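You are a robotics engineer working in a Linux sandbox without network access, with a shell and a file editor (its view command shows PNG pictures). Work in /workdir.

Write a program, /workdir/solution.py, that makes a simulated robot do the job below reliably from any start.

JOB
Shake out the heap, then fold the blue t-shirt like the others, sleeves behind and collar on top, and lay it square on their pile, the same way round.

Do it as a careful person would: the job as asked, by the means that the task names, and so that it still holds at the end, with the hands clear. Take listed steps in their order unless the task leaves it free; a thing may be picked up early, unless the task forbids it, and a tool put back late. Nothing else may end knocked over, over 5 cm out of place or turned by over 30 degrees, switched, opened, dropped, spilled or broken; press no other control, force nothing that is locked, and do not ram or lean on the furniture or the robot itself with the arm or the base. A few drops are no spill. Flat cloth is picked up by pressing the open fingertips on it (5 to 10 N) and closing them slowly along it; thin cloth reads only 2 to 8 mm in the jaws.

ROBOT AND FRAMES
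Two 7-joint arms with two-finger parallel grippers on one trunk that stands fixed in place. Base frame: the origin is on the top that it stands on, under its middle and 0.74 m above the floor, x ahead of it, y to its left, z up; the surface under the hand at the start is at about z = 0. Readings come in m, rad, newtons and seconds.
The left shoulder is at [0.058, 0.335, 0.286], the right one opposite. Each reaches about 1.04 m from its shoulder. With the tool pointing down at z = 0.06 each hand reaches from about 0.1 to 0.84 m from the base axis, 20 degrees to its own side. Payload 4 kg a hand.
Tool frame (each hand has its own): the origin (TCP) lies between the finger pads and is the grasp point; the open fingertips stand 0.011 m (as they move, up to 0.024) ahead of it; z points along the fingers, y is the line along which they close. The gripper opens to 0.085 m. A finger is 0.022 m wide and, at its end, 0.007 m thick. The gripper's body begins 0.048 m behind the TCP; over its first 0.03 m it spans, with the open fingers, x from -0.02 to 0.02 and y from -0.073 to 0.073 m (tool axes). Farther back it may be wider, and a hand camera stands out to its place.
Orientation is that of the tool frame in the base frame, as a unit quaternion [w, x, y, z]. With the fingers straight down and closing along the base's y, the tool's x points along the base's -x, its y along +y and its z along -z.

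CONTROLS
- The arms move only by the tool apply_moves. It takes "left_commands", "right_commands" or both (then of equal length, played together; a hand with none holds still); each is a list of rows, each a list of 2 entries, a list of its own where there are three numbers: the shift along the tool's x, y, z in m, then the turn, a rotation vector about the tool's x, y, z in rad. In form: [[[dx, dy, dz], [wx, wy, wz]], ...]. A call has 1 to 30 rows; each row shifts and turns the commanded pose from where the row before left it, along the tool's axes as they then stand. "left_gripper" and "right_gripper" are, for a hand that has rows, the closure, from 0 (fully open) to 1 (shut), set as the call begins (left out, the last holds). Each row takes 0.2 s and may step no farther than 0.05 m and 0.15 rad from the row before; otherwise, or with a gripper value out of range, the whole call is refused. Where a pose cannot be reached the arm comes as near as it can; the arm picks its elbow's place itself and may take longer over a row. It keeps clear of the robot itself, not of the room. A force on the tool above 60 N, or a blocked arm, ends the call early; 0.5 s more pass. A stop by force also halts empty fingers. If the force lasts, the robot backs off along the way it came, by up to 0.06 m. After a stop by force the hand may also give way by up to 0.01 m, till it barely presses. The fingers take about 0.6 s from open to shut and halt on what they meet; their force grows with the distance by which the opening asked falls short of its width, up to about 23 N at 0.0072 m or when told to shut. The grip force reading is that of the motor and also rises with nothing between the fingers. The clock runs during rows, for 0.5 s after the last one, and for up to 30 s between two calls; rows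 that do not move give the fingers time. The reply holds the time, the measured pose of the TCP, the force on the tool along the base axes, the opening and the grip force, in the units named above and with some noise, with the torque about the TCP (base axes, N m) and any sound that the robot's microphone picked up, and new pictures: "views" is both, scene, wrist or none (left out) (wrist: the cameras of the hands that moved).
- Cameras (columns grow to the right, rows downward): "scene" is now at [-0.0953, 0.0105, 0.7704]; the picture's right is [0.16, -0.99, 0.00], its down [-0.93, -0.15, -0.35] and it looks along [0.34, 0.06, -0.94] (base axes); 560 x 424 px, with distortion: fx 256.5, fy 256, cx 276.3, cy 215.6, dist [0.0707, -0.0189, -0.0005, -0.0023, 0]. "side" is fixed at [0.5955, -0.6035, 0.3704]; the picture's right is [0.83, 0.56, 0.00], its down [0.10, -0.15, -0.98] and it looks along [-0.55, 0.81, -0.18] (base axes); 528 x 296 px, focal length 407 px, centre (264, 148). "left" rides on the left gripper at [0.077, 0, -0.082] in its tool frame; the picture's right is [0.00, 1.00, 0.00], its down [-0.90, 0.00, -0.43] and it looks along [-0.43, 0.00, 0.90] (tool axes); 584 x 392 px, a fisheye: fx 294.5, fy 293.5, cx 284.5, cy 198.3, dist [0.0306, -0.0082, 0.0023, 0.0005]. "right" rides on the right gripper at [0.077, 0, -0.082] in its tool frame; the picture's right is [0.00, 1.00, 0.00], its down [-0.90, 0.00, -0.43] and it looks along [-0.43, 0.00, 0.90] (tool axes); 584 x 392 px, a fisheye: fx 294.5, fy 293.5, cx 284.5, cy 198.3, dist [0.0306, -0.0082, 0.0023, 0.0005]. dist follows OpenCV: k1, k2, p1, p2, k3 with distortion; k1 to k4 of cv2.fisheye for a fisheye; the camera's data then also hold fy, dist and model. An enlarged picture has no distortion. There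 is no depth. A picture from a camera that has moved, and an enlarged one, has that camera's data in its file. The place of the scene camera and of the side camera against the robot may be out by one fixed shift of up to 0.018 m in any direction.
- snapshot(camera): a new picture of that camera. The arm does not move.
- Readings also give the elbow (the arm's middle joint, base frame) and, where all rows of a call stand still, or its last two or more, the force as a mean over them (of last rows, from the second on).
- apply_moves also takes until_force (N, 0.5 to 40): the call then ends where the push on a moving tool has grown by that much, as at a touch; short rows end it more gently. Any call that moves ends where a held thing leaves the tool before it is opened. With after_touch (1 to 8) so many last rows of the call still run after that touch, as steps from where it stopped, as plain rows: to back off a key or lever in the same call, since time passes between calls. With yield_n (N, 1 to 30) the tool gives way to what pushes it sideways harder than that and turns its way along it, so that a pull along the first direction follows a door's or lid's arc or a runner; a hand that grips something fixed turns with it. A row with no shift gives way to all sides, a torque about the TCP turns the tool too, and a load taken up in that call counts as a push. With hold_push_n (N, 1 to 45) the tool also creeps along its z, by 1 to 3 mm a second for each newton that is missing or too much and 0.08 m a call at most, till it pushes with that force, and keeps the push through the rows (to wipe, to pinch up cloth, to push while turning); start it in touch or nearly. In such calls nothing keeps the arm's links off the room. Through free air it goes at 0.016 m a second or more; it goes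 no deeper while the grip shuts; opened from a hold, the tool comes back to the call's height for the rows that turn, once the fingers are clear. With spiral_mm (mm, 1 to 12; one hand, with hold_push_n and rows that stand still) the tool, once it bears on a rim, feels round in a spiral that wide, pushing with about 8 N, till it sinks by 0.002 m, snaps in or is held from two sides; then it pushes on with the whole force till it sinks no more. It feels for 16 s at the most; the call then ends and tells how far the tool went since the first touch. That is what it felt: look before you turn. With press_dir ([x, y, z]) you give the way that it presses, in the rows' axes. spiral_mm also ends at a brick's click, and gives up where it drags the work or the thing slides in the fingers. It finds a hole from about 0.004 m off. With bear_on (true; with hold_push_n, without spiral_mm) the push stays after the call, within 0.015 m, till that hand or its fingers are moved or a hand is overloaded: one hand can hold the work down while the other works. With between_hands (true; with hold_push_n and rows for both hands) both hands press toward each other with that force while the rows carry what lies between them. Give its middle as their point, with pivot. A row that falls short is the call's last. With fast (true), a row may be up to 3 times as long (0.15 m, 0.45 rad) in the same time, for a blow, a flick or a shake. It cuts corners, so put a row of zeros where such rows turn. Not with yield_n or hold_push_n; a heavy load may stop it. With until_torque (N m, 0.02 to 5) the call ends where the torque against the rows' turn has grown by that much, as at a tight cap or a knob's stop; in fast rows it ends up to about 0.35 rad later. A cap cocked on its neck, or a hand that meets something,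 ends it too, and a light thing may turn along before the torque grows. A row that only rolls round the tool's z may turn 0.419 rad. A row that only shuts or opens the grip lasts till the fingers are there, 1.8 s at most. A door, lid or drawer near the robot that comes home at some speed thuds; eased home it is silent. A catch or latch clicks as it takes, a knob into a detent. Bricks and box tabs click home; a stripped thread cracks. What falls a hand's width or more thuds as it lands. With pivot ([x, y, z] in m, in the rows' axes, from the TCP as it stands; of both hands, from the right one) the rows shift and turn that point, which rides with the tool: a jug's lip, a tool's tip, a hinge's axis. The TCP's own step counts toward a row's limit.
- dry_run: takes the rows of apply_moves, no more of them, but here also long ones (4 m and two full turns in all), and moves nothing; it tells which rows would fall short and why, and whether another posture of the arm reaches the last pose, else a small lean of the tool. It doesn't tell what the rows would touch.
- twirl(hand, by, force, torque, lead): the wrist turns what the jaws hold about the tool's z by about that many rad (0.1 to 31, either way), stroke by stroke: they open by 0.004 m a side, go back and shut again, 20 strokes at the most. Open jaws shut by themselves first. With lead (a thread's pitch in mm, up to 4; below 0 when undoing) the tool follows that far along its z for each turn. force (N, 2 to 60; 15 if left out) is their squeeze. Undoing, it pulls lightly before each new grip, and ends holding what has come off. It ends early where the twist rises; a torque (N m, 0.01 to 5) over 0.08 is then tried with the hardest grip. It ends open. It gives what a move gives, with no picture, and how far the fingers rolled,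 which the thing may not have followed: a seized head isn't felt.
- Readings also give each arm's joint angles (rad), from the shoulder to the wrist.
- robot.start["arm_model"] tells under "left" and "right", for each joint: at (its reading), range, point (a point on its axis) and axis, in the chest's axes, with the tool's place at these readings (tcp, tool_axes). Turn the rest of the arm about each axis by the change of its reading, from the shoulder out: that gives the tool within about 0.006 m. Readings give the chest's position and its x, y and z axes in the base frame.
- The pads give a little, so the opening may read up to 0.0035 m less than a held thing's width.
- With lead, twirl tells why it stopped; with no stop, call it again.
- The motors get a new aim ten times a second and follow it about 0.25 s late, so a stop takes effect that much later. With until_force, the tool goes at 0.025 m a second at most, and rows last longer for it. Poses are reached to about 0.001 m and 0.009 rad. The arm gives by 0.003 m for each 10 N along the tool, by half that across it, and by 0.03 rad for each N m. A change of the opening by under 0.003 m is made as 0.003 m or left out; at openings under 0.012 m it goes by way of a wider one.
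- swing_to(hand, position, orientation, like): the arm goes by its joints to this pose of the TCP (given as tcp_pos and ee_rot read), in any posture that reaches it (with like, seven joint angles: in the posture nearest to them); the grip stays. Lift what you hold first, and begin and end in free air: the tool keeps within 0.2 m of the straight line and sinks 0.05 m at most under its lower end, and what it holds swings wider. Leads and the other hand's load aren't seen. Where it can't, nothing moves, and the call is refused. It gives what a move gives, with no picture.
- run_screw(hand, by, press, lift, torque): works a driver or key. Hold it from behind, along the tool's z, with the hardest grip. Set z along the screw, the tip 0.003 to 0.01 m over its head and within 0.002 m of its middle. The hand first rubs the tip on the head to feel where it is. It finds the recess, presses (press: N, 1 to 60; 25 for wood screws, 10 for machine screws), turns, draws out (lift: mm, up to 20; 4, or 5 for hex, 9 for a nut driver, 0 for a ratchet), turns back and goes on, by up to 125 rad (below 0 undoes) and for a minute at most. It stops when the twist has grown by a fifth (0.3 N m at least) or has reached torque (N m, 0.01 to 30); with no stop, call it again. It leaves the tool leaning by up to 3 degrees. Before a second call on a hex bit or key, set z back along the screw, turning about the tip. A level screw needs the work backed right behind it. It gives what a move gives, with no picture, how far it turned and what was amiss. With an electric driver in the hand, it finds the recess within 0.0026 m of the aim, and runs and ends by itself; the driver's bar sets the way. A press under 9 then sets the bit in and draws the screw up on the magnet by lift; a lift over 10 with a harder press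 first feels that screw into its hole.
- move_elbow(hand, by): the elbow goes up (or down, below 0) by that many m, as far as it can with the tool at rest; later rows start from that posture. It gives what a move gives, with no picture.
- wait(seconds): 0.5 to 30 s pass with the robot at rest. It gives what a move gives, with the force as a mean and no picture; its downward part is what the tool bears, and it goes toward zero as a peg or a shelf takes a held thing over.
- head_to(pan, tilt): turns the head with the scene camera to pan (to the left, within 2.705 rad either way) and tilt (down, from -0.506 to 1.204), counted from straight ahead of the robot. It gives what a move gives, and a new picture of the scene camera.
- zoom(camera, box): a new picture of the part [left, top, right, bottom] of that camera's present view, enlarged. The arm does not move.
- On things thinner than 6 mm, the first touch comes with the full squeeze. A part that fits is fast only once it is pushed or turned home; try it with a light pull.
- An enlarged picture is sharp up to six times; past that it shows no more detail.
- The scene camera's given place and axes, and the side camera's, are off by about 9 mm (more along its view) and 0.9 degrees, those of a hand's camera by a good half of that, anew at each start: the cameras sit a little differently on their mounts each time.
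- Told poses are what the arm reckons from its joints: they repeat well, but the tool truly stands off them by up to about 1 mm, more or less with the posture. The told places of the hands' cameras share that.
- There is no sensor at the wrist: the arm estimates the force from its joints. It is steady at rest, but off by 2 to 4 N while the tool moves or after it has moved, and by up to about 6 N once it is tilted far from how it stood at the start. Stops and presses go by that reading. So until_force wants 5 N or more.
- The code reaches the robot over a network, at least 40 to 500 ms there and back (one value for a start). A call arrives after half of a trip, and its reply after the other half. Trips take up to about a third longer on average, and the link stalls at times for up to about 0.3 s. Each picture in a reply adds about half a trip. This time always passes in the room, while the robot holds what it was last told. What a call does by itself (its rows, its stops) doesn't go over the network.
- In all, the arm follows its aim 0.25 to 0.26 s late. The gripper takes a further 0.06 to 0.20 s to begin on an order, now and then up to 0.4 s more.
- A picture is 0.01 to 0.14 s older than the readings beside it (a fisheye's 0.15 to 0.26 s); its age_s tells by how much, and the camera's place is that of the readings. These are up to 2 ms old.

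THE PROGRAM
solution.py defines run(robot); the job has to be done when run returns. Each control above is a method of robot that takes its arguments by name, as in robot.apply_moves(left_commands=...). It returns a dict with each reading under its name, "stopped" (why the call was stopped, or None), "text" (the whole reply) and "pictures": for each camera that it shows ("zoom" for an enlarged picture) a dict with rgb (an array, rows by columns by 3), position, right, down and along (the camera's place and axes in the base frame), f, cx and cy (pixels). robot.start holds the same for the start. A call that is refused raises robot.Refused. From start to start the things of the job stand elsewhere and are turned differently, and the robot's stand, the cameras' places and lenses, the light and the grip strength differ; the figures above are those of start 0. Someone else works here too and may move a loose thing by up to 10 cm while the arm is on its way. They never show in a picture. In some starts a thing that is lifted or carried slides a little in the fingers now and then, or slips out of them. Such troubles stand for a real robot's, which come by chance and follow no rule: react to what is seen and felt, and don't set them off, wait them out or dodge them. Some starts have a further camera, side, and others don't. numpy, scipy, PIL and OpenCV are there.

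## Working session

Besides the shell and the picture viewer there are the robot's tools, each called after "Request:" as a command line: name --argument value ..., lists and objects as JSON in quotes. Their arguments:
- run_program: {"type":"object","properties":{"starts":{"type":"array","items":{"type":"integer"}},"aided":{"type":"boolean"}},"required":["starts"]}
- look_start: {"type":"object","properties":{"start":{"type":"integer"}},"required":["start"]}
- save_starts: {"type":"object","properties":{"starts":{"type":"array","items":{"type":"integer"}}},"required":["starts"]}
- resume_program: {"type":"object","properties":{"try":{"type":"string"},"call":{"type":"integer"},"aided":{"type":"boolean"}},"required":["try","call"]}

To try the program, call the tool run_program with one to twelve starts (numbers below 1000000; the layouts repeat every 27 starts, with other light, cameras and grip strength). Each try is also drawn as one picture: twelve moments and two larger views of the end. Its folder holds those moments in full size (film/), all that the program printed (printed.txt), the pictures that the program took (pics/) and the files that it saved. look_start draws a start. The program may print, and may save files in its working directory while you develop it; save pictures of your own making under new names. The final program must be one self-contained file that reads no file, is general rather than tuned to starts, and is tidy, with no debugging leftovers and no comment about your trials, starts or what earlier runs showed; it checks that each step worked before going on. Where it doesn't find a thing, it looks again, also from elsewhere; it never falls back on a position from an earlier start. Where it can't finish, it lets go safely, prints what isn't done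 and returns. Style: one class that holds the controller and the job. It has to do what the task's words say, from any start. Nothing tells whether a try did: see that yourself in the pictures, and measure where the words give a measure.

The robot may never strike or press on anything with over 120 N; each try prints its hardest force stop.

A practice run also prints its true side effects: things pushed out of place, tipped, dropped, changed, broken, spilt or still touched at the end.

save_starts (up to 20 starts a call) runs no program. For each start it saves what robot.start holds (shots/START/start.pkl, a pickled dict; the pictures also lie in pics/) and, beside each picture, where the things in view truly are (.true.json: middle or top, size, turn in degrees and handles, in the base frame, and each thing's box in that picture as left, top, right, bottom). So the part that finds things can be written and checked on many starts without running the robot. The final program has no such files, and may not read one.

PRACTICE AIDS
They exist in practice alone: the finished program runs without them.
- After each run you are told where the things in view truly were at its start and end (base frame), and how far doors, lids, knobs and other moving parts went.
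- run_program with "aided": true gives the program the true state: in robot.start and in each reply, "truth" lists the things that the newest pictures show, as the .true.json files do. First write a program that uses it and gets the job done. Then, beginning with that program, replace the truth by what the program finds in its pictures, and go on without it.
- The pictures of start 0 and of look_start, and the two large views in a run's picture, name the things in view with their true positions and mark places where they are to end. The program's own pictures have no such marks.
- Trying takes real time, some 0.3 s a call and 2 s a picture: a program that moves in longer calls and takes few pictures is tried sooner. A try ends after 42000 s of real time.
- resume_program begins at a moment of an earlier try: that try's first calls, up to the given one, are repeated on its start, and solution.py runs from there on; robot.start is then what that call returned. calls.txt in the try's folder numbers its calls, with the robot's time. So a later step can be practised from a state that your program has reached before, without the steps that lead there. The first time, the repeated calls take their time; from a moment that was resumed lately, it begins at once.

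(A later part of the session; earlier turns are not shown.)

```bash
cd /workdir/dev; cat src/c_see.py; cat src/d_room.py
```

```text
    # ---- Pictures ----

    def picture(self, camera, around=None):
        """A new picture, enlarged to what shows the points around, if any are given."""
        picture = dict(self.call("snapshot", camera=camera)["pictures"][camera], camera=camera)
        return picture if around is None else self.enlarged(picture, around)

    def enlarged(self, picture, around):
        pixels = self.project(picture, np.asarray(around, float))
        size = np.array(picture["rgb"].shape[1::-1])
        half = np.minimum((np.ptp(pixels, axis=0) / size).max(), 1) * size / 2
        middle = np.clip((pixels.min(0) + pixels.max(0)) / 2, half, size - half)
        reply = self.call("zoom", camera=picture["camera"], box=np.r_[middle - half, middle + half].astype(int).tolist())
        return dict(reply["pictures"]["zoom"], camera=picture["camera"])

    def in_camera(self, picture, points, mount):
        """Points in a camera's true axes. Its mount's error is a turn, an offset, and a shift against the robot."""
        turn, offset, shift = mount[picture["camera"]].reshape(3, 3)
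        axes = np.array([picture["right"], picture["down"], picture["along"]])
        return ((points - picture["position"] - shift) @ axes.T - offset) @ Rotation.from_rotvec(turn).as_matrix()

    def project(self, picture, points):
        x, y, z = np.moveaxis(self.in_camera(picture, points, self.mount), -1, 0)
        k = picture.get("dist", np.zeros(5))
        if picture.get("model") == "fisheye":
            angle = np.arctan2(np.hypot(x, y), z)
            scale = angle * np.polyval([*k[3::-1], 1], angle ** 2) / np.maximum(np.hypot(x, y), 1e-9)
            x, y, seen = x * scale, y * scale, angle < 1.2
        else:
            x, y = x / np.maximum(z, 1e-3), y / np.maximum(z, 1e-3)
            r2 = x * x + y * y
            scale, seen = np.polyval([k[4], k[1], k[0], 1], r2), r2 < 2.5
            x, y = (x * scale + 2 * k[2] * x * y + k[3] * (r2 + 2 * x * x),
                    y * scale + 2 * k[3] * x * y + k[2] * (r2 + 2 * y * y))
        pixels = np.stack([picture["f"] * x + picture["cx"], picture.get("fy", picture["f"]) * y + picture["cy"]], -1)
        return np.where(seen[..., None], pixels, -1e3)

    def sample(self, picture, points):
        """The colours that a picture shows at a grid of points, and where it shows them at all."""
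        pixels = self.project(picture, points).astype(np.float32)
        colours = cv2.remap(picture["rgb"].astype(np.float32), pixels, None, cv2.INTER_LINEAR, borderMode=cv2.BORDER_REPLICATE)
        return colours, np.all((pixels >= 0) & (pixels <= np.array(picture["rgb"].shape[1::-1]) - 1), -1)

    def top_view(self, picture, area, cell, height=0.0):
        """A picture laid on a level rectangle: its colours, where they are valid, and each cell's place."""
        steps = [np.arange(-half, half + cell / 2, cell) for half in area.half]
        places = area.centre + turned(np.stack(np.meshgrid(*steps), -1), area.angle)
        return *self.sample(picture, lifted(places, height)), places

    @staticmethod
    def blue(colours):
        red, green, blue = np.moveaxis(colours, -1, 0)
        return (blue > 1.35 * red + 8) & (green > 1.25 * red + 4)

    @staticmethod
    def yellow(colours):
        red, green, blue = np.moveaxis(colours, -1, 0)
        return (green > 1.55 * blue + 8) & (green > 0.72 * red) & (red > 60)

    @staticmethod
    def blob(mask):
        """The largest patch of a mask with its holes filled."""
        mask = cv2.morphologyEx(mask.astype(np.uint8), cv2.MORPH_OPEN, np.ones((3, 3), np.uint8))
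        contours = cv2.findContours(mask, cv2.RETR_EXTERNAL, cv2.CHAIN_APPROX_NONE)[0]
        largest = sorted(contours, key=cv2.contourArea)[-1:]
        return cv2.drawContours(np.zeros_like(mask), largest, -1, 1, cv2.FILLED) > 0

    # ---- Calibration: the table's grain must fall on the same places in all pictures ----

    def grain(self, picture, area, cell):
        colours, seen, places = self.top_view(picture, area, cell)
        light = np.log(colours.mean(-1) + 5)
        plain = seen & ~self.blue(colours) & ~self.yellow(colours) & (box_distance(self.table, places) < -0.01)
        plain &= np.abs(light - np.median(light[plain])) < 0.4
        plain &= (self.clearance(places, []) > 0.01) & (box_distance(self.basin, places) > 0.04)
        detail = cv2.GaussianBlur(light, (0, 0), 1.0) - cv2.GaussianBlur(light, (0, 0), 4.0)
        return np.clip(detail, -0.03, 0.03), cv2.erode(plain.astype(np.uint8), np.ones((11, 11), np.uint8)) > 0, places

    @staticmethod
    def matches(first, second, search, size=40):
        """Patches of one grain map found again in another: both places, and how sharply each way is told."""
        (detail, plain, places), (other, other_plain, _) = first, second
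        cell, found, sums = length(places[0, 1] - places[0, 0]), [], []
        for row, column in itertools.product(*(range(search, n - size - search, size // 2) for n in detail.shape)):
            patch = np.s_[row:row + size, column:column + size]
            if plain[patch].all() and other_plain[patch].all():
                window = other[row - search:row + size + search, column - search:column + size + search]
                sums.append(cv2.matchTemplate(window, detail[patch], cv2.TM_CCOEFF_NORMED))
                _, peak, _, (x, y) = cv2.minMaxLoc(sums[-1])
                if peak < 0.5 or not (0 < x < 2 * search and 0 < y < 2 * search):
                    continue
                slope = np.array(np.gradient(sums[-1][y - 1:y + 2, x - 1:x + 2]))[::-1, 1, 1]
                near = sums[-1][y - 1:y + 2, x - 1:x + 2]
                mixed = (near[0, 2] + near[2, 0] - near[0, 0] - near[2, 2]) / 4
                curve = np.array([[2 * peak - near[1, 0] - near[1, 2], mixed], [mixed, 2 * peak - near[0, 1] - near[2, 1]]])
                if np.linalg.eigvalsh(curve)[0] > 0.003:
                    shift = np.array([x, y]) - search + np.clip(np.linalg.solve(curve, slope), -1, 1)
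                    place = places[patch].mean((0, 1))
                    found.append((place, place + shift * cell, np.linalg.cholesky(curve).T))
        return found

    def on_table(self, picture, places, mount):
        """Where what was put at these places comes to lie under other mounts."""
        rays = self.in_camera(picture, lifted(places, 0), self.mount)
        frame = self.in_camera(picture, np.vstack([np.zeros(3), np.eye(3)]), mount)
        back = np.linalg.inv(frame[1:] - frame[0])
        eye, rays = -frame[0] @ back, rays @ back
        return eye[:2] - rays[:, :2] * eye[2] / rays[:, 2:]

    def calibrate(self, overviews, close_ups):
        """Fits the cameras' mounts; returns how many patches of grain agree with the fit."""
        area, cell = box((0.15, 0), 0, (0.6, 0.6)), 0.002
        spread = {camera: np.repeat([0.009, 0.006, 0.008] if camera == "scene" else [0.005, 0.003, 1e-5], 3)
                  for camera in self.mount}
        pictures = overviews + close_ups

        def mounts(values):
            return {camera: part * spread[camera] for camera, part in zip(spread, values.reshape(-1, 9))}

        def misfits(values):
            return np.concatenate([np.zeros((0, 2))] + [np.einsum("nij,nj->ni", sharpness, self.on_table(
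                one, here, mounts(values)) - self.on_table(other, there, mounts(values))) / (0.2 * cell)
                for one, other, here, there, sharpness in pairs])

        def residuals(values, tolerance):
            misfit = misfits(values)
            size = length(misfit)[:, None] / tolerance + 1e-9
            return np.r_[values, (misfit * np.sqrt(np.log1p(size ** 2)) / size).ravel()]

        values = np.zeros(9 * len(spread))
        for search, tolerances in ((24, (8, 3, 1.5)), (8, (2, 1))):
            maps, pairs = [self.grain(picture, area, cell) for picture in pictures], []
            for i, j in itertools.combinations(range(len(pictures)), 2):
                found = self.matches(maps[i], maps[j], search)
                if found:
                    pairs.append((pictures[i], pictures[j], *map(np.array, zip(*found))))
            for tolerance in tolerances:
                values = least_squares(residuals, values, args=(tolerance,), max_nfev=12).x
            agreeing = int((length(misfits(values)) < 1.5).sum())
            self.mount = mounts(values)
        return agreeing

    # ---- Finding the table, the basin and the pile ----

    @staticmethod
    def best_rectangle(score, places, seed, angles):
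        """The rectangle round the seed that holds the greatest sum of a score map."""
        cell, side = length(places[0, 1] - places[0, 0]), max(score.shape)
        centre = (seed - places[0, 0]) / cell
        best = (-np.inf,)
        for angle in angles:
            basis = turned(np.eye(2), angle).T
            upright = cv2.warpAffine(score.astype(np.float32), np.c_[basis, centre - basis.sum(1) * (side - 0.5)],
                                     (2 * side, 2 * side), flags=cv2.INTER_LINEAR | cv2.WARP_INVERSE_MAP)
            sums = cv2.integral(upright - 1e-3)
            low, high = np.full(2, side - 12), np.full(2, side + 12)
            for axis in (0, 1) * 3:
                table = sums if axis == 0 else sums.T
                run = table[high[1 - axis]] - table[low[1 - axis]]
                low[axis], high[axis] = run[:side].argmin(), side + run[side:].argmax()
                total = run[high[axis]] - run[low[axis]]
            if total > best[0]:
                best = (total, box(seed + turned((low + high) / 2 - side, angle) * cell, angle, (high - low) / 2 * cell))
        return best[1]

    def fit_rectangle(self, score, places, seed):
        rough = self.best_rectangle(score, places, seed, np.radians(np.arange(0, 90, 5)))
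        return self.best_rectangle(score, places, seed, rough.angle + np.radians(np.arange(-4, 4.1, 0.5)))

    def find_table(self, pictures):
        """The table top is the rectangle that is coloured like the ground round the robot's middle."""
        total = count = 0
        for picture in pictures:
            colours, seen, places = self.top_view(picture, box((0.1, 0), 0, (0.9, 0.9)), 0.006)
            shade = np.log(cv2.GaussianBlur(colours, (0, 0), 1.0) + 5)
            shade -= np.median(shade[seen & (length(places - (0.08, 0.03)) < 0.25)], 0)
            light = shade.mean(-1)
            unlike = np.hypot(np.minimum(light, 0) / 0.33, length(shade - light[..., None]) / 0.14)
            cloth = self.blue(colours) | self.yellow(colours)
            total, count = total + np.clip(2 - 2 * unlike, -1, 0.7) * (seen & ~cloth), count + seen
        return self.fit_rectangle(total / np.maximum(count, 1), places, np.array([0.15, 0.0]))

    def find_basin(self, picture, near, radius):
        """The basin's rim is four straight edges at its height. Returns how clear they are, and the basin."""
        def search(centre, reach, cell, angles):
            best, (long, short) = (-np.inf,), np.round((BASIN_HALF - 0.002) / cell).astype(int)
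            colours, seen, places = self.top_view(picture, box(centre, 0, (reach + 0.2,) * 2), cell, BASIN_HEIGHT)
            light, middle = np.log(colours.mean(-1) + 20), (len(seen) - 1) / 2
            free = seen & (box_distance(self.table, places) < 0.12) & ~self.blue(colours) & ~self.yellow(colours)
            layers = np.dstack([cv2.GaussianBlur(light, (0, 0), 0.8), free, light - np.median(light[free])])
            for angle in angles:
                warp = cv2.getRotationMatrix2D((middle, middle), np.degrees(angle), 1)
                light, free, pale = np.moveaxis(cv2.warpAffine(layers.astype(np.float32), warp, seen.shape), -1, 0)
                score = 0
                for axis, offset, run in ((1, long, short), (0, short, long)):
                    edge = np.abs(np.gradient(light, axis=axis)) - np.abs(np.gradient(light, axis=1 - axis))
                    edge = np.clip(edge, 0, 0.05) * free * (pale > -0.5)
                    edge = cv2.blur(edge, (int(1.7 * run) | 1, 3) if axis == 0 else (3, int(1.7 * run) | 1))
                    score = score + sum(np.log(np.roll(edge, sense * offset, axis) + 1e-3) for sense in (-1, 1))
                inside = np.abs(np.arange(len(seen)) - middle) * cell <= reach
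                row, column = np.unravel_index(np.where(np.outer(inside, inside), score, -np.inf).argmax(), seen.shape)
                if score[row, column] > best[0]:
                    best = (score[row, column], places.mean((0, 1)) + turned([column - middle, row - middle], angle) * cell, angle)
            return best

        _, centre, angle = search(near, radius, 0.004, np.radians(np.arange(0, 180, 3)))
        score, centre, angle = search(centre, 0.015, 0.002, angle + np.radians(np.arange(-3, 3.1, 0.5)))
        return np.exp(score / 4), box(centre, angle, BASIN_HALF, BASIN_HEIGHT)

    def find_pile(self, picture):
        """The pile's top as a rectangle whose angle points to its collar, or None."""
        colours, seen, places = self.top_view(picture, box((0, 0.1), 0, (0.7, 0.7)), 0.005, PILE_HEIGHT)
        top = self.blob(self.yellow(colours) & seen & (box_distance(self.table, places) < 0.01))
        if not 0.02 < top.sum() * 0.005 ** 2 < 0.07:
            return None
        seed = places[top].mean(0)
        colours, seen, places = self.top_view(picture, box(seed, 0, (0.18, 0.18)), 0.0015, PILE_HEIGHT)
        pile = self.fit_rectangle(2.0 * self.blob(self.yellow(colours) & seen) - 1, places, seed)
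        if pile.half[1] > pile.half[0]:
            pile = box(pile.centre, pile.angle + np.pi / 2, pile.half[::-1])
        light = np.log(self.top_view(picture, box(pile.centre, pile.angle, pile.half - (0.01, 0.03)), 0.001, PILE_HEIGHT)[0].mean(-1) + 5)
        seams = np.abs(cv2.GaussianBlur(light, (0, 0), 2) - cv2.GaussianBlur(light, (0, 0), 6)).mean(0)
        collar = pile.angle + np.pi * (seams[:32].mean() > seams[-32:].mean())
        return box(pile.centre + COLLAR_RISE / 2 * unit(collar), wrap(collar), pile.half + (COLLAR_RISE / 2, 0), PILE_HEIGHT)

    # ---- Finding the shirt ----

    def find_shirt(self, pictures, height=0.003):
        """The ground that the shirt covers in all of the pictures at once, or None."""
        covered, found = True, False
        for picture in pictures:
            colours, seen, places = self.top_view(picture, box(self.table.centre, 0, (0.78, 0.78)), CELL, height)
            yellow = self.yellow(colours) & (box_distance(self.pile, places) > 0.05) & (box_distance(self.table, places) < 0)
            cloth = (self.blue(colours) | yellow) & seen & (box_distance(self.table, places) < 0.05)
            cloth = self.blob(cv2.morphologyEx(cloth.astype(np.uint8), cv2.MORPH_CLOSE, np.ones((3, 3) if len(pictures) == 1 else (5, 5), np.uint8)))
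            covered, found = covered & (cloth | ~seen | (colours.mean(-1) < 45)), found | cloth
            printed = self.yellow(colours) & cloth
        mask = self.blob(covered & found).astype(np.uint8)
        if mask.sum() * CELL ** 2 < 0.04 * SHIRT_AREA:
            return None
        columns, rows = cv2.findContours(mask, cv2.RETR_EXTERNAL, cv2.CHAIN_APPROX_NONE)[0][0][:, 0].T
        outside, inside = (cv2.distanceTransform(part, cv2.DIST_L2, cv2.DIST_MASK_PRECISE) for part in (1 - mask, mask))
        return SimpleNamespace(
            mask=mask, places=places, points=places[mask > 0], rim=places[rows, columns],
            emblem=places[printed].mean(0) if printed.sum() * CELL ** 2 > 4e-4 else None,
            share=mask.sum() * CELL ** 2 / SHIRT_AREA, distance=(outside - inside + mask - 0.5) * CELL)

    @staticmethod
    def outside(shirt, points):
        """How far plane points lie outside the shirt, negative on it."""
        return map_coordinates(shirt.distance, np.moveaxis(points - shirt.places[0, 0], -1, 0)[::-1] / CELL, order=1, mode="nearest")

    def fit_shape(self, shirt, edge, guesses):
        """Fits points of an outline to the shirt's. Returns the misfit, and the frame at the hem's middle facing the collar."""
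        inner = edge * 0.8 + (0.03, 0)

        def misfit(pose):
            on_edge, within = (self.outside(shirt, pose[..., None, :2] + turned(part, pose[..., 2:])) for part in (edge, inner))
            return np.minimum(np.abs(on_edge), 0.02).mean(-1) + np.clip(within, 0, 0.02).mean(-1)

        best = guesses[misfit(guesses).argmin()]
        fit = minimize(misfit, best, method="Nelder-Mead", options=dict(
            initial_simplex=best + np.vstack([np.zeros(3), np.diag([0.01, 0.01, 0.05])]), xatol=3e-4, fatol=1e-5))
        return fit.fun, box(fit.x[:2], wrap(fit.x[2]), (0, 0))

    def fit_hem(self, shirt):
        edge, rim = along_edges(OUTLINE, 90), shirt.rim[::3]
        one, other = (rim[i] for i in np.nonzero(np.abs(length(rim[:, None] - rim) - HEM_WIDTH + 0.01) < 0.025))
        return self.fit_shape(shirt, edge[edge[:, 0] < 0.16], np.vstack([np.c_[(one + other) / 2, bearing(other - one) + np.pi / 2], np.zeros(3)]))

    def fit_front(self, shirt):
        """Fits the shirt as lying face up, with each side spread or tucked under. Its frame tells which sides are spread."""
        middle, fits = shirt.points.mean(0), []
        angles = bearing(shirt.emblem - middle) + np.arange(-0.8, 0.81, 0.08)
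        for spread in ((), (1,), (-1,), (1, -1)):
            left, right = (1 if side in spread else self.WIDTH / 2 for side in (1, -1))
            edge = along_edges(np.clip(OUTLINE, (0.012, -right), (1, left)), 120)
            guesses = np.c_[middle - turned(edge.mean(0), angles), angles]
            misfit, frame = self.fit_shape(shirt, edge[(np.abs(edge[:, 0] - 0.31) > 0.085) | (np.abs(edge[:, 1]) < 0.105)], guesses)
            frame.spread = spread
            fits.append((misfit, frame))
        return min(fits, key=lambda fit: fit[0])

    def flank(self, shirt, frame, side):
        """How far out a side of the shirt lies at the stations along it."""
        along, across = local(frame, shirt.points).T
        return np.array([(side * across[np.abs(along - station) < 0.01]).max(initial=0) for station in STATIONS])

    def has_moved(self, colour, before, after):
        """Whether a colour shows in new places; an arm can only hide it."""
        old, new = (colour(picture["rgb"].astype(np.float32)) for picture in (before, after))
        thing = self.blob(old)
        new &= after["rgb"].max(-1) > 0.6 * np.median(before["rgb"][thing].max(-1))
        new &= cv2.dilate(thing.astype(np.uint8), np.ones((41, 41), np.uint8)) > 0
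        new &= cv2.dilate((old | thing).astype(np.uint8), np.ones((5, 5), np.uint8)) == 0
        return self.blob(new).sum() > 25

    # ---- Room on the table ----

    def clearance(self, points, things):
        """How far plane points lie from the robot's feet and from the things."""
        gaps = [length(points - self.shoulder[hand][:2]) - 0.05 for hand in HANDS]
        gaps += [box_distance(thing, points) for thing in (box((0, 0), 0, (0.09, 0.05)), self.pile, *things)]
        return np.min(gaps, 0)

    def spots(self, outline, angles, basin):
        """For each angle the best place for a garment of this outline, as (room round it, place, angle), best first."""
        rim = along_edges(outline, 36)
        grid = np.mgrid[0.1:0.7:0.02, -0.4:0.4:0.02].reshape(2, -1).T
        grid = grid[box_distance(self.table, grid) < -0.12]
        found = []
        for angle in angles:
            offset = turned(rim.mean(0), angle)
            points = grid[:, None] + turned(rim, angle) - offset
            reach = np.array([length(points - self.shoulder[hand][:2]) for hand in HANDS])
            room = np.minimum(self.clearance(points, [basin]), -box_distance(self.table, points)).min(1)
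            ease = np.minimum(reach.min((0, 2)) - 0.13, 0.5 * (0.85 - reach.max((0, 2))))
            merit = np.minimum(room, ease) + 0.1 * (room + ease)
            merit[np.minimum(self.clearance(grid, []), box_distance(basin, grid)) < 0.1] = -1
            best = merit.argmax()
            found.append((min(room[best], ease[best]), grid[best] - offset, angle))
        return sorted(found, key=lambda spot: -spot[0])

    def room_with(self, basin):
        return np.mean([spot[0] for spot in self.spots(OUTLINE, np.radians(np.arange(0, 360, 30)), basin)[:6]])

    def basin_ways(self, heap):
        """Ways to slide the basin along an edge of the table, those that leave most room for the shirt first."""
        def free(basin):
            rim = along_edges(box_corners(basin), 60)
            return self.clearance(rim, []).min() > 0.025 and box_distance(basin, heap).min() > 0.01

        ways = []
        start = turned(self.basin.centre - self.table.centre, -self.table.angle)
        limit = self.table.half - 0.075
        square = self.basin.angle + wrap(4 * (self.table.angle - self.basin.angle)) / 4
        for axis, sense, turn in itertools.product((0, 1), (-1, 1), (0, -np.pi / 2, np.pi / 2)):
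            if limit[axis] - sense * start[axis] > 0.2:
                continue
            lane, forward = start.copy(), -np.sign(start[1 - axis]) * np.eye(2)[1 - axis]
            lane[axis] = sense * limit[axis]
            way, best = [self.basin], None
            for run in np.arange(0.03, 0.62, 0.03):
                place = lane + run * forward
                basin = box(self.table.centre + turned(place, self.table.angle), square + turn, BASIN_HALF, BASIN_HEIGHT)
                if np.any(np.abs(place) > limit + 1e-6) or not free(basin):
                    break
                way = way[:2] + [basin]
                best = way if run > 0.1 else None
            if best:
                ways.append((self.room_with(best[-1]) - 0.005 * abs(turn), best))
        return [way for _, way in sorted(ways, key=lambda entry: -entry[0])]

    def basin_plan(self, way, things):
        """The easiest plan for sliding the basin through these poses by the middle of one of its walls."""
        choices = []
        for hand, wall in itertools.product(HANDS, range(4)):
            outward = [basin.angle + wall * np.pi / 2 for basin in way]
            grips = [(basin.centre + (BASIN_HALF[wall % 2] - 0.005) * unit(angle), angle + np.pi / 2)
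                     for basin, angle in zip(way, outward)]
            if all(0.2 < length(place - self.shoulder[hand][:2]) < 0.75 for place, _ in grips):
                above = [waypoint(place, BASIN_HEIGHT + 0.05, yaw, FIXED) for place, yaw in (grips[0], grips[-1])]
                held = [waypoint(place, BASIN_HEIGHT - 0.024, yaw, FIXED) for place, yaw in grips]
                choices.append({hand: [above[0], *held, above[1]]})
        return self.easiest(self.drafts(choices), things) if choices else None
```

```bash
cd /workdir/dev; cat src/e_cloth.py; cat src/f_job.py
```

```text
    # ---- Handling cloth ----

    @staticmethod
    def approach(place, yaw, floor=0.0, lean=(0, 0)):
        """Three waypoints down to the cloth."""
        return [waypoint(place, 0.15, yaw, CARRY, lean), waypoint(place, floor + 0.04, yaw, PINCH, lean),
                waypoint(place, floor + 0.008, yaw, PINCH, lean)]

    def set_down(self, place, yaw, ahead, lean, floor=0.0):
        """Three waypoints that tip the held pleat over ahead, and draw the fingers out from under it."""
        return [waypoint(place, floor + 0.012, yaw, PLACE, lean * ahead),
                waypoint(place + self.WIPE * ahead, floor + self.WIPE_RISE, yaw, PLACE, lean * ahead),
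                waypoint(place + self.WIPE * ahead, floor + 0.13, yaw, CARRY, lean * ahead / 2)]

    def holding(self, hands):
        return all(self.state[hand + "_finger_gap"] > 0.0012 for hand in hands)

    def pinch(self, plan, shirt, gap, sweep=(0, 0)):
        """Follows a plan down to the cloth, presses, and shuts the jaws while they sweep that far along it."""
        self.set_out(plan, gap=gap)
        if self.has_moved(self.blue, shirt.overview, self.follow(plan, 1, 2, views="scene")["pictures"]["scene"]):
            raise Setback("the shirt has been moved")
        self.follow(plan, 2, 3, step=0.02)
        press = dict(hold_push_n=7)
        self.move({hand: [] for hand in plan.hands}, rest=3, **press)
        self.move(self.shifted({hand: [np.r_[sweep, 0]] for hand in plan.hands}), step=0.006, gap=0, **press)
        if not self.holding(plan.hands):
            self.move({hand: [] for hand in plan.hands}, rest=2, **press)
        if not self.holding(plan.hands):
            raise Setback("the cloth was not caught")

    def let_go(self, plan, at, gap=0.02):
        """Opens the jaws at the waypoint where a set_down begins, and follows the plan to its end."""
        self.follow(plan, at, at + 1, step=0.015, gap=gap, rest=2)
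        self.follow(plan, at + 1, len(plan.keys) - 1)

    # ---- Shaking out ----

    def far_ends(self, shirt, slant):
        """Grips at the two ends of the shirt's longest extent, or of one at that slant to it."""
        middle = shirt.points.mean(0)
        one, other = np.unravel_index(length(shirt.rim[:, None] - shirt.rim).argmax(), (len(shirt.rim),) * 2)
        frame = box(middle, bearing(shirt.rim[one] - shirt.rim[other]) + slant, (0, 0))
        for _ in range(2):
            along, across = local(frame, shirt.points).T
            ends = placed(frame, [[end - sense * self.HEAP_INSET, across[sense * (end - along) < 0.014].mean()]
                                  for sense, end in ((1, along.max()), (-1, along.min()))])
            frame.angle = bearing(ends[0] - ends[1])
        return ends

    def hem_corners(self, shirt, frame):
        rim, grips = local(frame, shirt.rim), []
        for side in (1, -1):
            corner = rim[(rim @ (-1, side) - 10 * np.maximum(length(rim - OUTLINE[0] * (1, side)) - 0.05, 0)).argmax()]
            grips.append(corner + (0.017, -side * (self.HEM_GAP / 2 + 0.003)))
        return placed(frame, grips)

    def hang_up(self, shirt, grips, gap, freedom):
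        """Lifts the shirt by two places, draws it taut and shakes it."""
        span, choices = length(grips[0] - grips[1]), []
        for pair in (grips, grips[::-1]):
            line = bearing(pair[0] - pair[1])
            turn = wrap(np.pi / 2 - line)
            if abs(turn) < 1.9:
                yaws = {hand: line + np.pi * (hand == "left") if freedom is LOOSE else line + np.pi / 2 for hand in HANDS}
                choices.append({hand: self.approach(grip, yaws[hand]) + [waypoint(grip, 0.12, yaws[hand], CARRY), waypoint(
                    self.middle + (0, SIDE[hand] * span / 2), HANG_HEIGHT, yaws[hand] + turn, freedom, (0, 0.15 * SIDE[hand]))]
                    for hand, grip in zip(HANDS, pair)})
        plan = self.easiest(self.drafts(choices, back=False, flip=2 * np.pi if freedom is LOOSE else np.pi), [self.basin])
        self.pinch(plan, shirt, gap)
        self.follow(plan, 3, 5)
        if self.holding(HANDS):
            self.move(self.shifted({hand: [(0, SIDE[hand] * (0.5 - span) / 2, 0)] for hand in HANDS}), step=0.01, until_force=6)
        strokes = np.array([(0, 0, 0), *self.SHAKE * 2, (0, 0, 0), (0, 0, 0), (0, 0, 0)])
        self.travel(self.shifted({hand: strokes - (0, SIDE[hand] * self.SLACK, 0) for hand in HANDS}), step=0.145, fast=True)

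    def print_shows(self):
        """Whether the shirt, hanging by its hem, turns its front to the robot."""
        middle = np.mean([self.here(hand)[:3] for hand in HANDS], 0)
        across, down = np.meshgrid(np.arange(-0.08, 0.08, CELL), np.arange(0.17, 0.38, CELL))
        points = middle + np.stack([0 * down, across, -down], -1)
        colours, _ = self.sample(self.picture("scene"), points)
        return self.yellow(colours).sum() * CELL ** 2 > 3e-4

    def lay_out(self, spots, depth, freedom, lean):
        """Trails the hanging shirt down on the best of the spots: (handicap, held edge's place, its way, turn of the hands)."""
        now = {hand: self.here(hand) for hand in HANDS}
        span, drafts = length(now["left"][:2] - now["right"][:2]), []
        for handicap, place, ahead, turn in sorted(spots, key=lambda spot: spot[0])[:5]:
            routes = {}
            for hand in HANDS:
                offset, yaw = (0, SIDE[hand] * span / 2), now[hand][3] + turn
                end, first = place + turned(offset, turn), place - (depth + self.DRAG) * ahead
                route = [now[hand]] + [
                    waypoint(now[hand][:2] - offset + share * (first - now[hand][:2] + offset) + turned(offset, share * turn),
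                             HANG_HEIGHT + share * (depth + 0.04 - HANG_HEIGHT), now[hand][3] + share * turn, freedom)
                    for share in (1 / 3, 2 / 3, 1)]
                route += [waypoint(end - (depth + self.DRAG - 0.03) * ahead, depth - 0.02, yaw, freedom),
                          waypoint(end - 0.045 * ahead, 0.035, yaw, CARRY, 0.8 * lean * ahead), *self.set_down(end, yaw, ahead, lean)]
                routes[hand] = route + [self.parked(hand, route[-1])]
            drafts.append(self.draft(routes, True, handicap))
        plan = self.easiest(drafts, [self.basin])
        self.follow(plan, 0, 6)
        self.let_go(plan, 6)

    def shake_by_ends(self, shirt, slant):
        self.hang_up(shirt, self.far_ends(shirt, slant), self.HEAP_GAP, LOOSE)
        self.lay_out([(-600 * min(room, 0.05), place, -unit(angle), wrap(2 * angle) / 2) for room, place, angle in self.rough_spots],
                     0.31, LOOSE, self.LEAN)

    def shake_by_hem(self, shirt, frame):
        """Ends with the shirt face up, and with its collar pointing a way from which the hands can turn it to the pile."""
        self.hang_up(shirt, self.hem_corners(shirt, frame), self.HEM_GAP, CARRY)
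        front, spots = np.pi * self.print_shows(), []
        for room, place, angle in self.flat_spots:
            if abs(wrap(angle - front)) < 1.75:
                spots.append((60 * max(0.8 - angle, 0) + 300 * max(angle - 1.9, 0) - 600 * min(room, 0.04), place, -unit(angle), wrap(angle - front)))
        self.lay_out(spots, SHIRT_LENGTH - 0.02, CARRY, self.HEM_LEAN)

    # ---- Folding ----

    def tuck(self, shirt, frame, side):
        """Lifts the shirt by the ends of a crease till the side hangs free, and lays it back with that side trailing under."""
        crease = np.full(2, self.WIDTH / 2)
        if -side not in frame.spread:
            crease = self.WIDTH - np.polyval(np.polyfit(STATIONS, self.flank(shirt, frame, -side), 1), (0, SHIRT_LENGTH))
        line = box(placed(frame, (0, side * crease[0])), frame.angle + side * np.diff(crease)[0] / SHIRT_LENGTH, (0, 0))
        along, across = local(line, shirt.points).T
        on_line = along[np.abs(across + side * 0.004) < CELL]
        ends = placed(line, [(on_line.min() + self.TUCK_INSET, 0), (on_line.max() - self.TUCK_INSET, 0)])
        inward, height = unit(line.angle - side * np.pi / 2), np.clip((side * across).max() + self.TUCK_CLEAR, 0.08, 0.15)
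        gap, yaw, routes = self.TUCK_GAP, line.angle, []
        for grip, sense in zip(ends, (-1, 1)):
            held = grip + gap / 2 * inward + sense * self.TAUT * unit(line.angle)
            arc = [(0.8 * height, height, 0), (height + self.OVERSHOOT, height - 0.01, 0), (0.04, 0.035, 0.8)]
            routes.append(self.approach(grip, yaw)
                          + [waypoint(held + way * inward, up, yaw, CARRY, -lean * self.TUCK_LEAN * inward) for way, up, lean in arc]
                          + self.set_down(held + self.TUCK_END * inward, yaw, -inward, self.TUCK_LEAN))
        choices = [dict(zip(HANDS, pair)) for pair in (routes, routes[::-1]) if pair[0][0][1] > pair[1][0][1] - 0.12]
        plan = self.easiest(self.drafts(choices), [self.basin])
        self.pinch(plan, shirt, gap, gap / 2 * inward)
        self.follow(plan, 3, 5, step=self.TUCK_STEP)
        self.follow(plan, 5, 7, step=self.TUCK_STEP)
        self.let_go(plan, 7)

    def way_to_pile(self, start, facing):
        """Places and facings for the hanging shirt, between the mast and the left arm's column to the pile's collar end."""
        goal = placed(self.pile, (self.pile.half[0] + self.RUN_UP, 0))
        stops = [(*start, facing), (0.17, 0.14, 1.05), (0, 0.165, 1.2), (*goal, self.pile.angle)]
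        if goal[1] > 0.33:
            stops.insert(3, (-0.17, 0.29, (self.pile.angle + 0.9) / 2))
        return np.vstack([np.linspace(one, other, int(abs(one[2] - other[2]) / 0.5) + 2)[1:] for one, other in zip(stops, stops[1:])])

    def stacking_plan(self, middle, angle, half):
        """A plan for both hands from the strip's middle to the pile and back; also the waypoint where the trailing begins."""
        top, ahead = middle + 0.8 * self.FOLDED_LENGTH * unit(angle), -unit(self.pile.angle)
        end, way, routes = placed(self.pile, (self.FOLD_END - self.pile.half[0], 0)), self.way_to_pile(top, angle), {}
        for hand, side in SIDE.items():
            yaw, last_yaw = angle + np.pi / 2, self.pile.angle + np.pi / 2
            here, there = side * half * unit(yaw), side * half * unit(last_yaw)
            carried = [waypoint(stop[:2] + side * half * unit(stop[2] + np.pi / 2), self.CARRY_HEIGHT, stop[2] + np.pi / 2, HANG) for stop in way]
            routes[hand] = [
                *self.approach(middle + here, yaw, 0.004),
                waypoint(top + here, self.FOLDED_LENGTH, yaw, CARRY), waypoint(top + here, self.CARRY_HEIGHT, yaw, HANG), *carried,
                *np.linspace(waypoint(way[-1, :2] + there, PILE_HEIGHT + self.FOLDED_LENGTH - self.DIP, last_yaw, HANG), waypoint(
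                    end + there - 0.03 * ahead, PILE_HEIGHT + 0.04, last_yaw, CARRY, 0.8 * self.FOLD_LEAN * ahead), 5),
                *self.set_down(end + there, last_yaw, ahead, self.FOLD_LEAN, PILE_HEIGHT + self.FOLD_FLOOR), *carried[-2::-1]]
        return self.easiest(self.drafts([routes]), [self.basin, self.pile]), 5 + len(way)

    def stack(self, shirt, frame):
        """Lifts the strip by its middle, so that it hangs in half, and trails it over the pile with the collar half on top."""
        left, right = (np.polyfit(STATIONS, side * self.flank(shirt, frame, side), 1) for side in (1, -1))
        slope, offset = (left + right) / 2
        frame = box(placed(frame, (0, offset)), frame.angle + slope, (0, 0))
        fold = local(frame, shirt.rim)[:, 0].max() - self.FOLDED_LENGTH
        plan, over = self.stacking_plan(placed(frame, (fold, 0)), frame.angle, np.polyval(left - right, fold) / 2 - self.FOLD_INSET)
        self.pinch(plan, shirt, self.FOLD_GAP, self.FOLD_SWEEP * self.FOLD_GAP * unit(frame.angle))
        self.follow(plan, 3, 5, step=0.03)
        self.follow(plan, 5, over, step=0.035)
        self.turn_head(self.pile_view)
        self.follow(plan, over, over + 6, step=0.025)
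        self.let_go(plan, over + 6, self.FOLD_OPEN)

    def squared(self, shirt, angle):
        """The rectangle that the folded shirt fills, facing about that way, with the collar's rise included."""
        near = box_distance(box(shirt.points.mean(0), 0, (0.3, 0.3)), shirt.places) < 0
        window = np.ix_(near.any(1), near.any(0))
        shape = self.best_rectangle(2.0 * shirt.mask[window] - 1, shirt.places[window], shirt.points.mean(0),
                                    angle + np.radians(np.arange(-14, 14.1, 1)))
        return box(placed(shape, (COLLAR_RISE / 2, 0)), shape.angle, shape.half + (COLLAR_RISE / 2, 0))

    HEAP_INSET, HEAP_GAP, HEM_GAP, HEM_LEAN = 0.015, 0.04, 0.026, 0.7
    LEAN, WIPE, WIPE_RISE, DRAG, SLACK = 0.5, 0.03, 0.025, 0.06, 0.006
    SHAKE = [(0.09, 0, -0.03), (0, 0, 0.015)]
    WIDTH, TUCK_GAP, TUCK_INSET, TUCK_CLEAR, TUCK_LEAN, TUCK_END, TUCK_STEP, OVERSHOOT, TAUT = 0.183, 0.026, 0.016, 0.015, 0.5, 0.005, 0.025, 0.01, 0.002
    FOLDED_LENGTH, FOLD_INSET, FOLD_GAP, FOLD_SWEEP, FOLD_END, FOLD_LEAN, FOLD_FLOOR, FOLD_OPEN = 0.222, 0.018, 0.04, 0.5, 0.018, 0.5, 0.006, 0.03
    CARRY_HEIGHT, RUN_UP, DIP = 0.29, 0.015, 0.025

    # ---- Looking ----

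    def turn_head(self, view):
        if view != self.view:
            self.call("head_to", **view)
            self.view = view
        return self.picture("scene")

    def close_ups(self, place, views):
        """Pictures of a place by both hand cameras, from one or two viewpoints each."""
        routes = {}
        for hand, side in SIDE.items():
            route = [waypoint(place + (0.06, 0.15 * side), 0.21, np.pi, CARRY),
                     waypoint(place + (0.12, 0.17 * side), 0.29, np.pi * (1 + 0.92 * side), CARRY)][:views]
            routes[hand] = [self.parked(hand, route[0]), *route, self.parked(hand, route[-1])]
        plan, pictures = self.easiest([self.draft(routes)], []), []
        for index in range(views):
            self.follow(plan, index, index + 1) if index else self.set_out(plan)
            self.call("wait", seconds=0.5)
            pictures += [self.picture(hand) for hand in HANDS]
        self.follow(plan, views, views + 1)
        return pictures

    def survey(self):
        """Finds the table, the pile and the basin, and fits the cameras' mounts."""
        self.park()
        overviews = [self.turn_head(FRONT_VIEW)]
        for pan in (2.0, -2.0, 1.0, -1.0, 2.7):
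            self.pile_view = dict(pan=pan, tilt=1.2)
            overviews.append(self.turn_head(self.pile_view))
            self.table = self.find_table(overviews)
            self.pile = self.find_pile(overviews[-1])
            if self.pile:
                break
        else:
            raise Unfinished("the pile of folded shirts is not to be seen")
        behind = self.enlarged(overviews[-1], lifted(np.vstack([box_corners(box(self.pile.centre, 0, (0.2, 0.2))), (0.1, 0)]), 0))
        front = self.turn_head(FRONT_VIEW)
        ahead = self.enlarged(front, lifted(np.array([[0.08, 0.3], [0.08, -0.3], [0.5, 0.42], [0.5, -0.42], [0.8, 0]]), 0))
        self.basin = self.find_basin(front, np.array([0.55, 0.0]), 0.25)[1]
        heap = self.find_shirt([front], 0.04)
        self.calibrate([ahead, behind], self.close_ups(heap.points.mean(0) if heap else np.array([0.25, 0.0]), 2))
        self.table, self.pile = self.find_table(overviews), self.find_pile(behind) or self.pile

    def look(self, view=FRONT_VIEW, height=0.003):
        """The shirt as it lies now. A heap's foot hides behind its top, so the hands look at it as well."""
        for _ in range(3):
            overview = self.turn_head(view)
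            shirt = self.find_shirt([overview], height)
            if shirt is None:
                continue
            pictures = [self.enlarged(overview, lifted(box_corners(box(
                (shirt.rim.min(0) + shirt.rim.max(0)) / 2, 0, np.ptp(shirt.rim, axis=0) / 2 + 0.02)), height))]
            if shirt.share < 0.35 and view is FRONT_VIEW and self.heaped:
                pictures += self.close_ups(shirt.points.mean(0), 1)
                if self.has_moved(self.blue, overview, self.picture("scene")):
                    continue
            shirt = self.find_shirt(pictures, height)
            if shirt:
                shirt.overview, shirt.picture = overview, pictures[0]
                return shirt
        raise Unfinished("the blue shirt is not to be seen")

    # ---- The job ----

    def slide_basin(self, way, plan):
        last = len(plan.keys) - 1
        self.set_out(plan, gap=0.05)
        self.follow(plan, 1, 2, step=0.03)
        self.move({hand: [] for hand in plan.hands}, rest=1, gap=0)
        if not self.holding(plan.hands):
            raise Setback("the basin's wall was not caught")
        self.follow(plan, 2, last - 2, step=0.03)
        self.basin = way[-1]
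        self.follow(plan, last - 2, last, gap=0.035, rest=3)

    def make_room(self):
        """Slides the basin along the table's edge, out of the way."""
        front = self.picture("scene")
        self.basin = self.find_basin(front, np.array([0.55, 0.0]), 0.25)[1]
        heap = self.find_shirt([front], 0.04)
        for way in self.basin_ways(heap.rim):
            plan = self.basin_plan(way, [box(heap.points.mean(0), 0, (0.08, 0.08), 0.115)])
            if plan and plan.strain < 4:
                self.slide_basin(way, plan)
                self.basin_way = way
                break
        angles = np.radians(np.arange(-172.5, 180, 15))
        self.flat_spots = self.spots(OUTLINE, angles, self.basin)
        half = np.array([[-0.02, 0.23], [0.04, 0.23], [0.1, 0.16], [0.31, 0.155]])
        self.rough_spots = self.spots(np.vstack([half, half[::-1] * (1, -1)]), angles[np.abs(np.sin(angles)) < 0.8], self.basin)
        self.middle = np.mean([place + SHIRT_LENGTH / 2 * unit(angle) for _, place, angle in self.flat_spots[:6]], 0)

    def restore_basin(self):
        way = [self.basin, *self.basin_way[-2::-1]]
        self.slide_basin(way, self.basin_plan(way, []))
```

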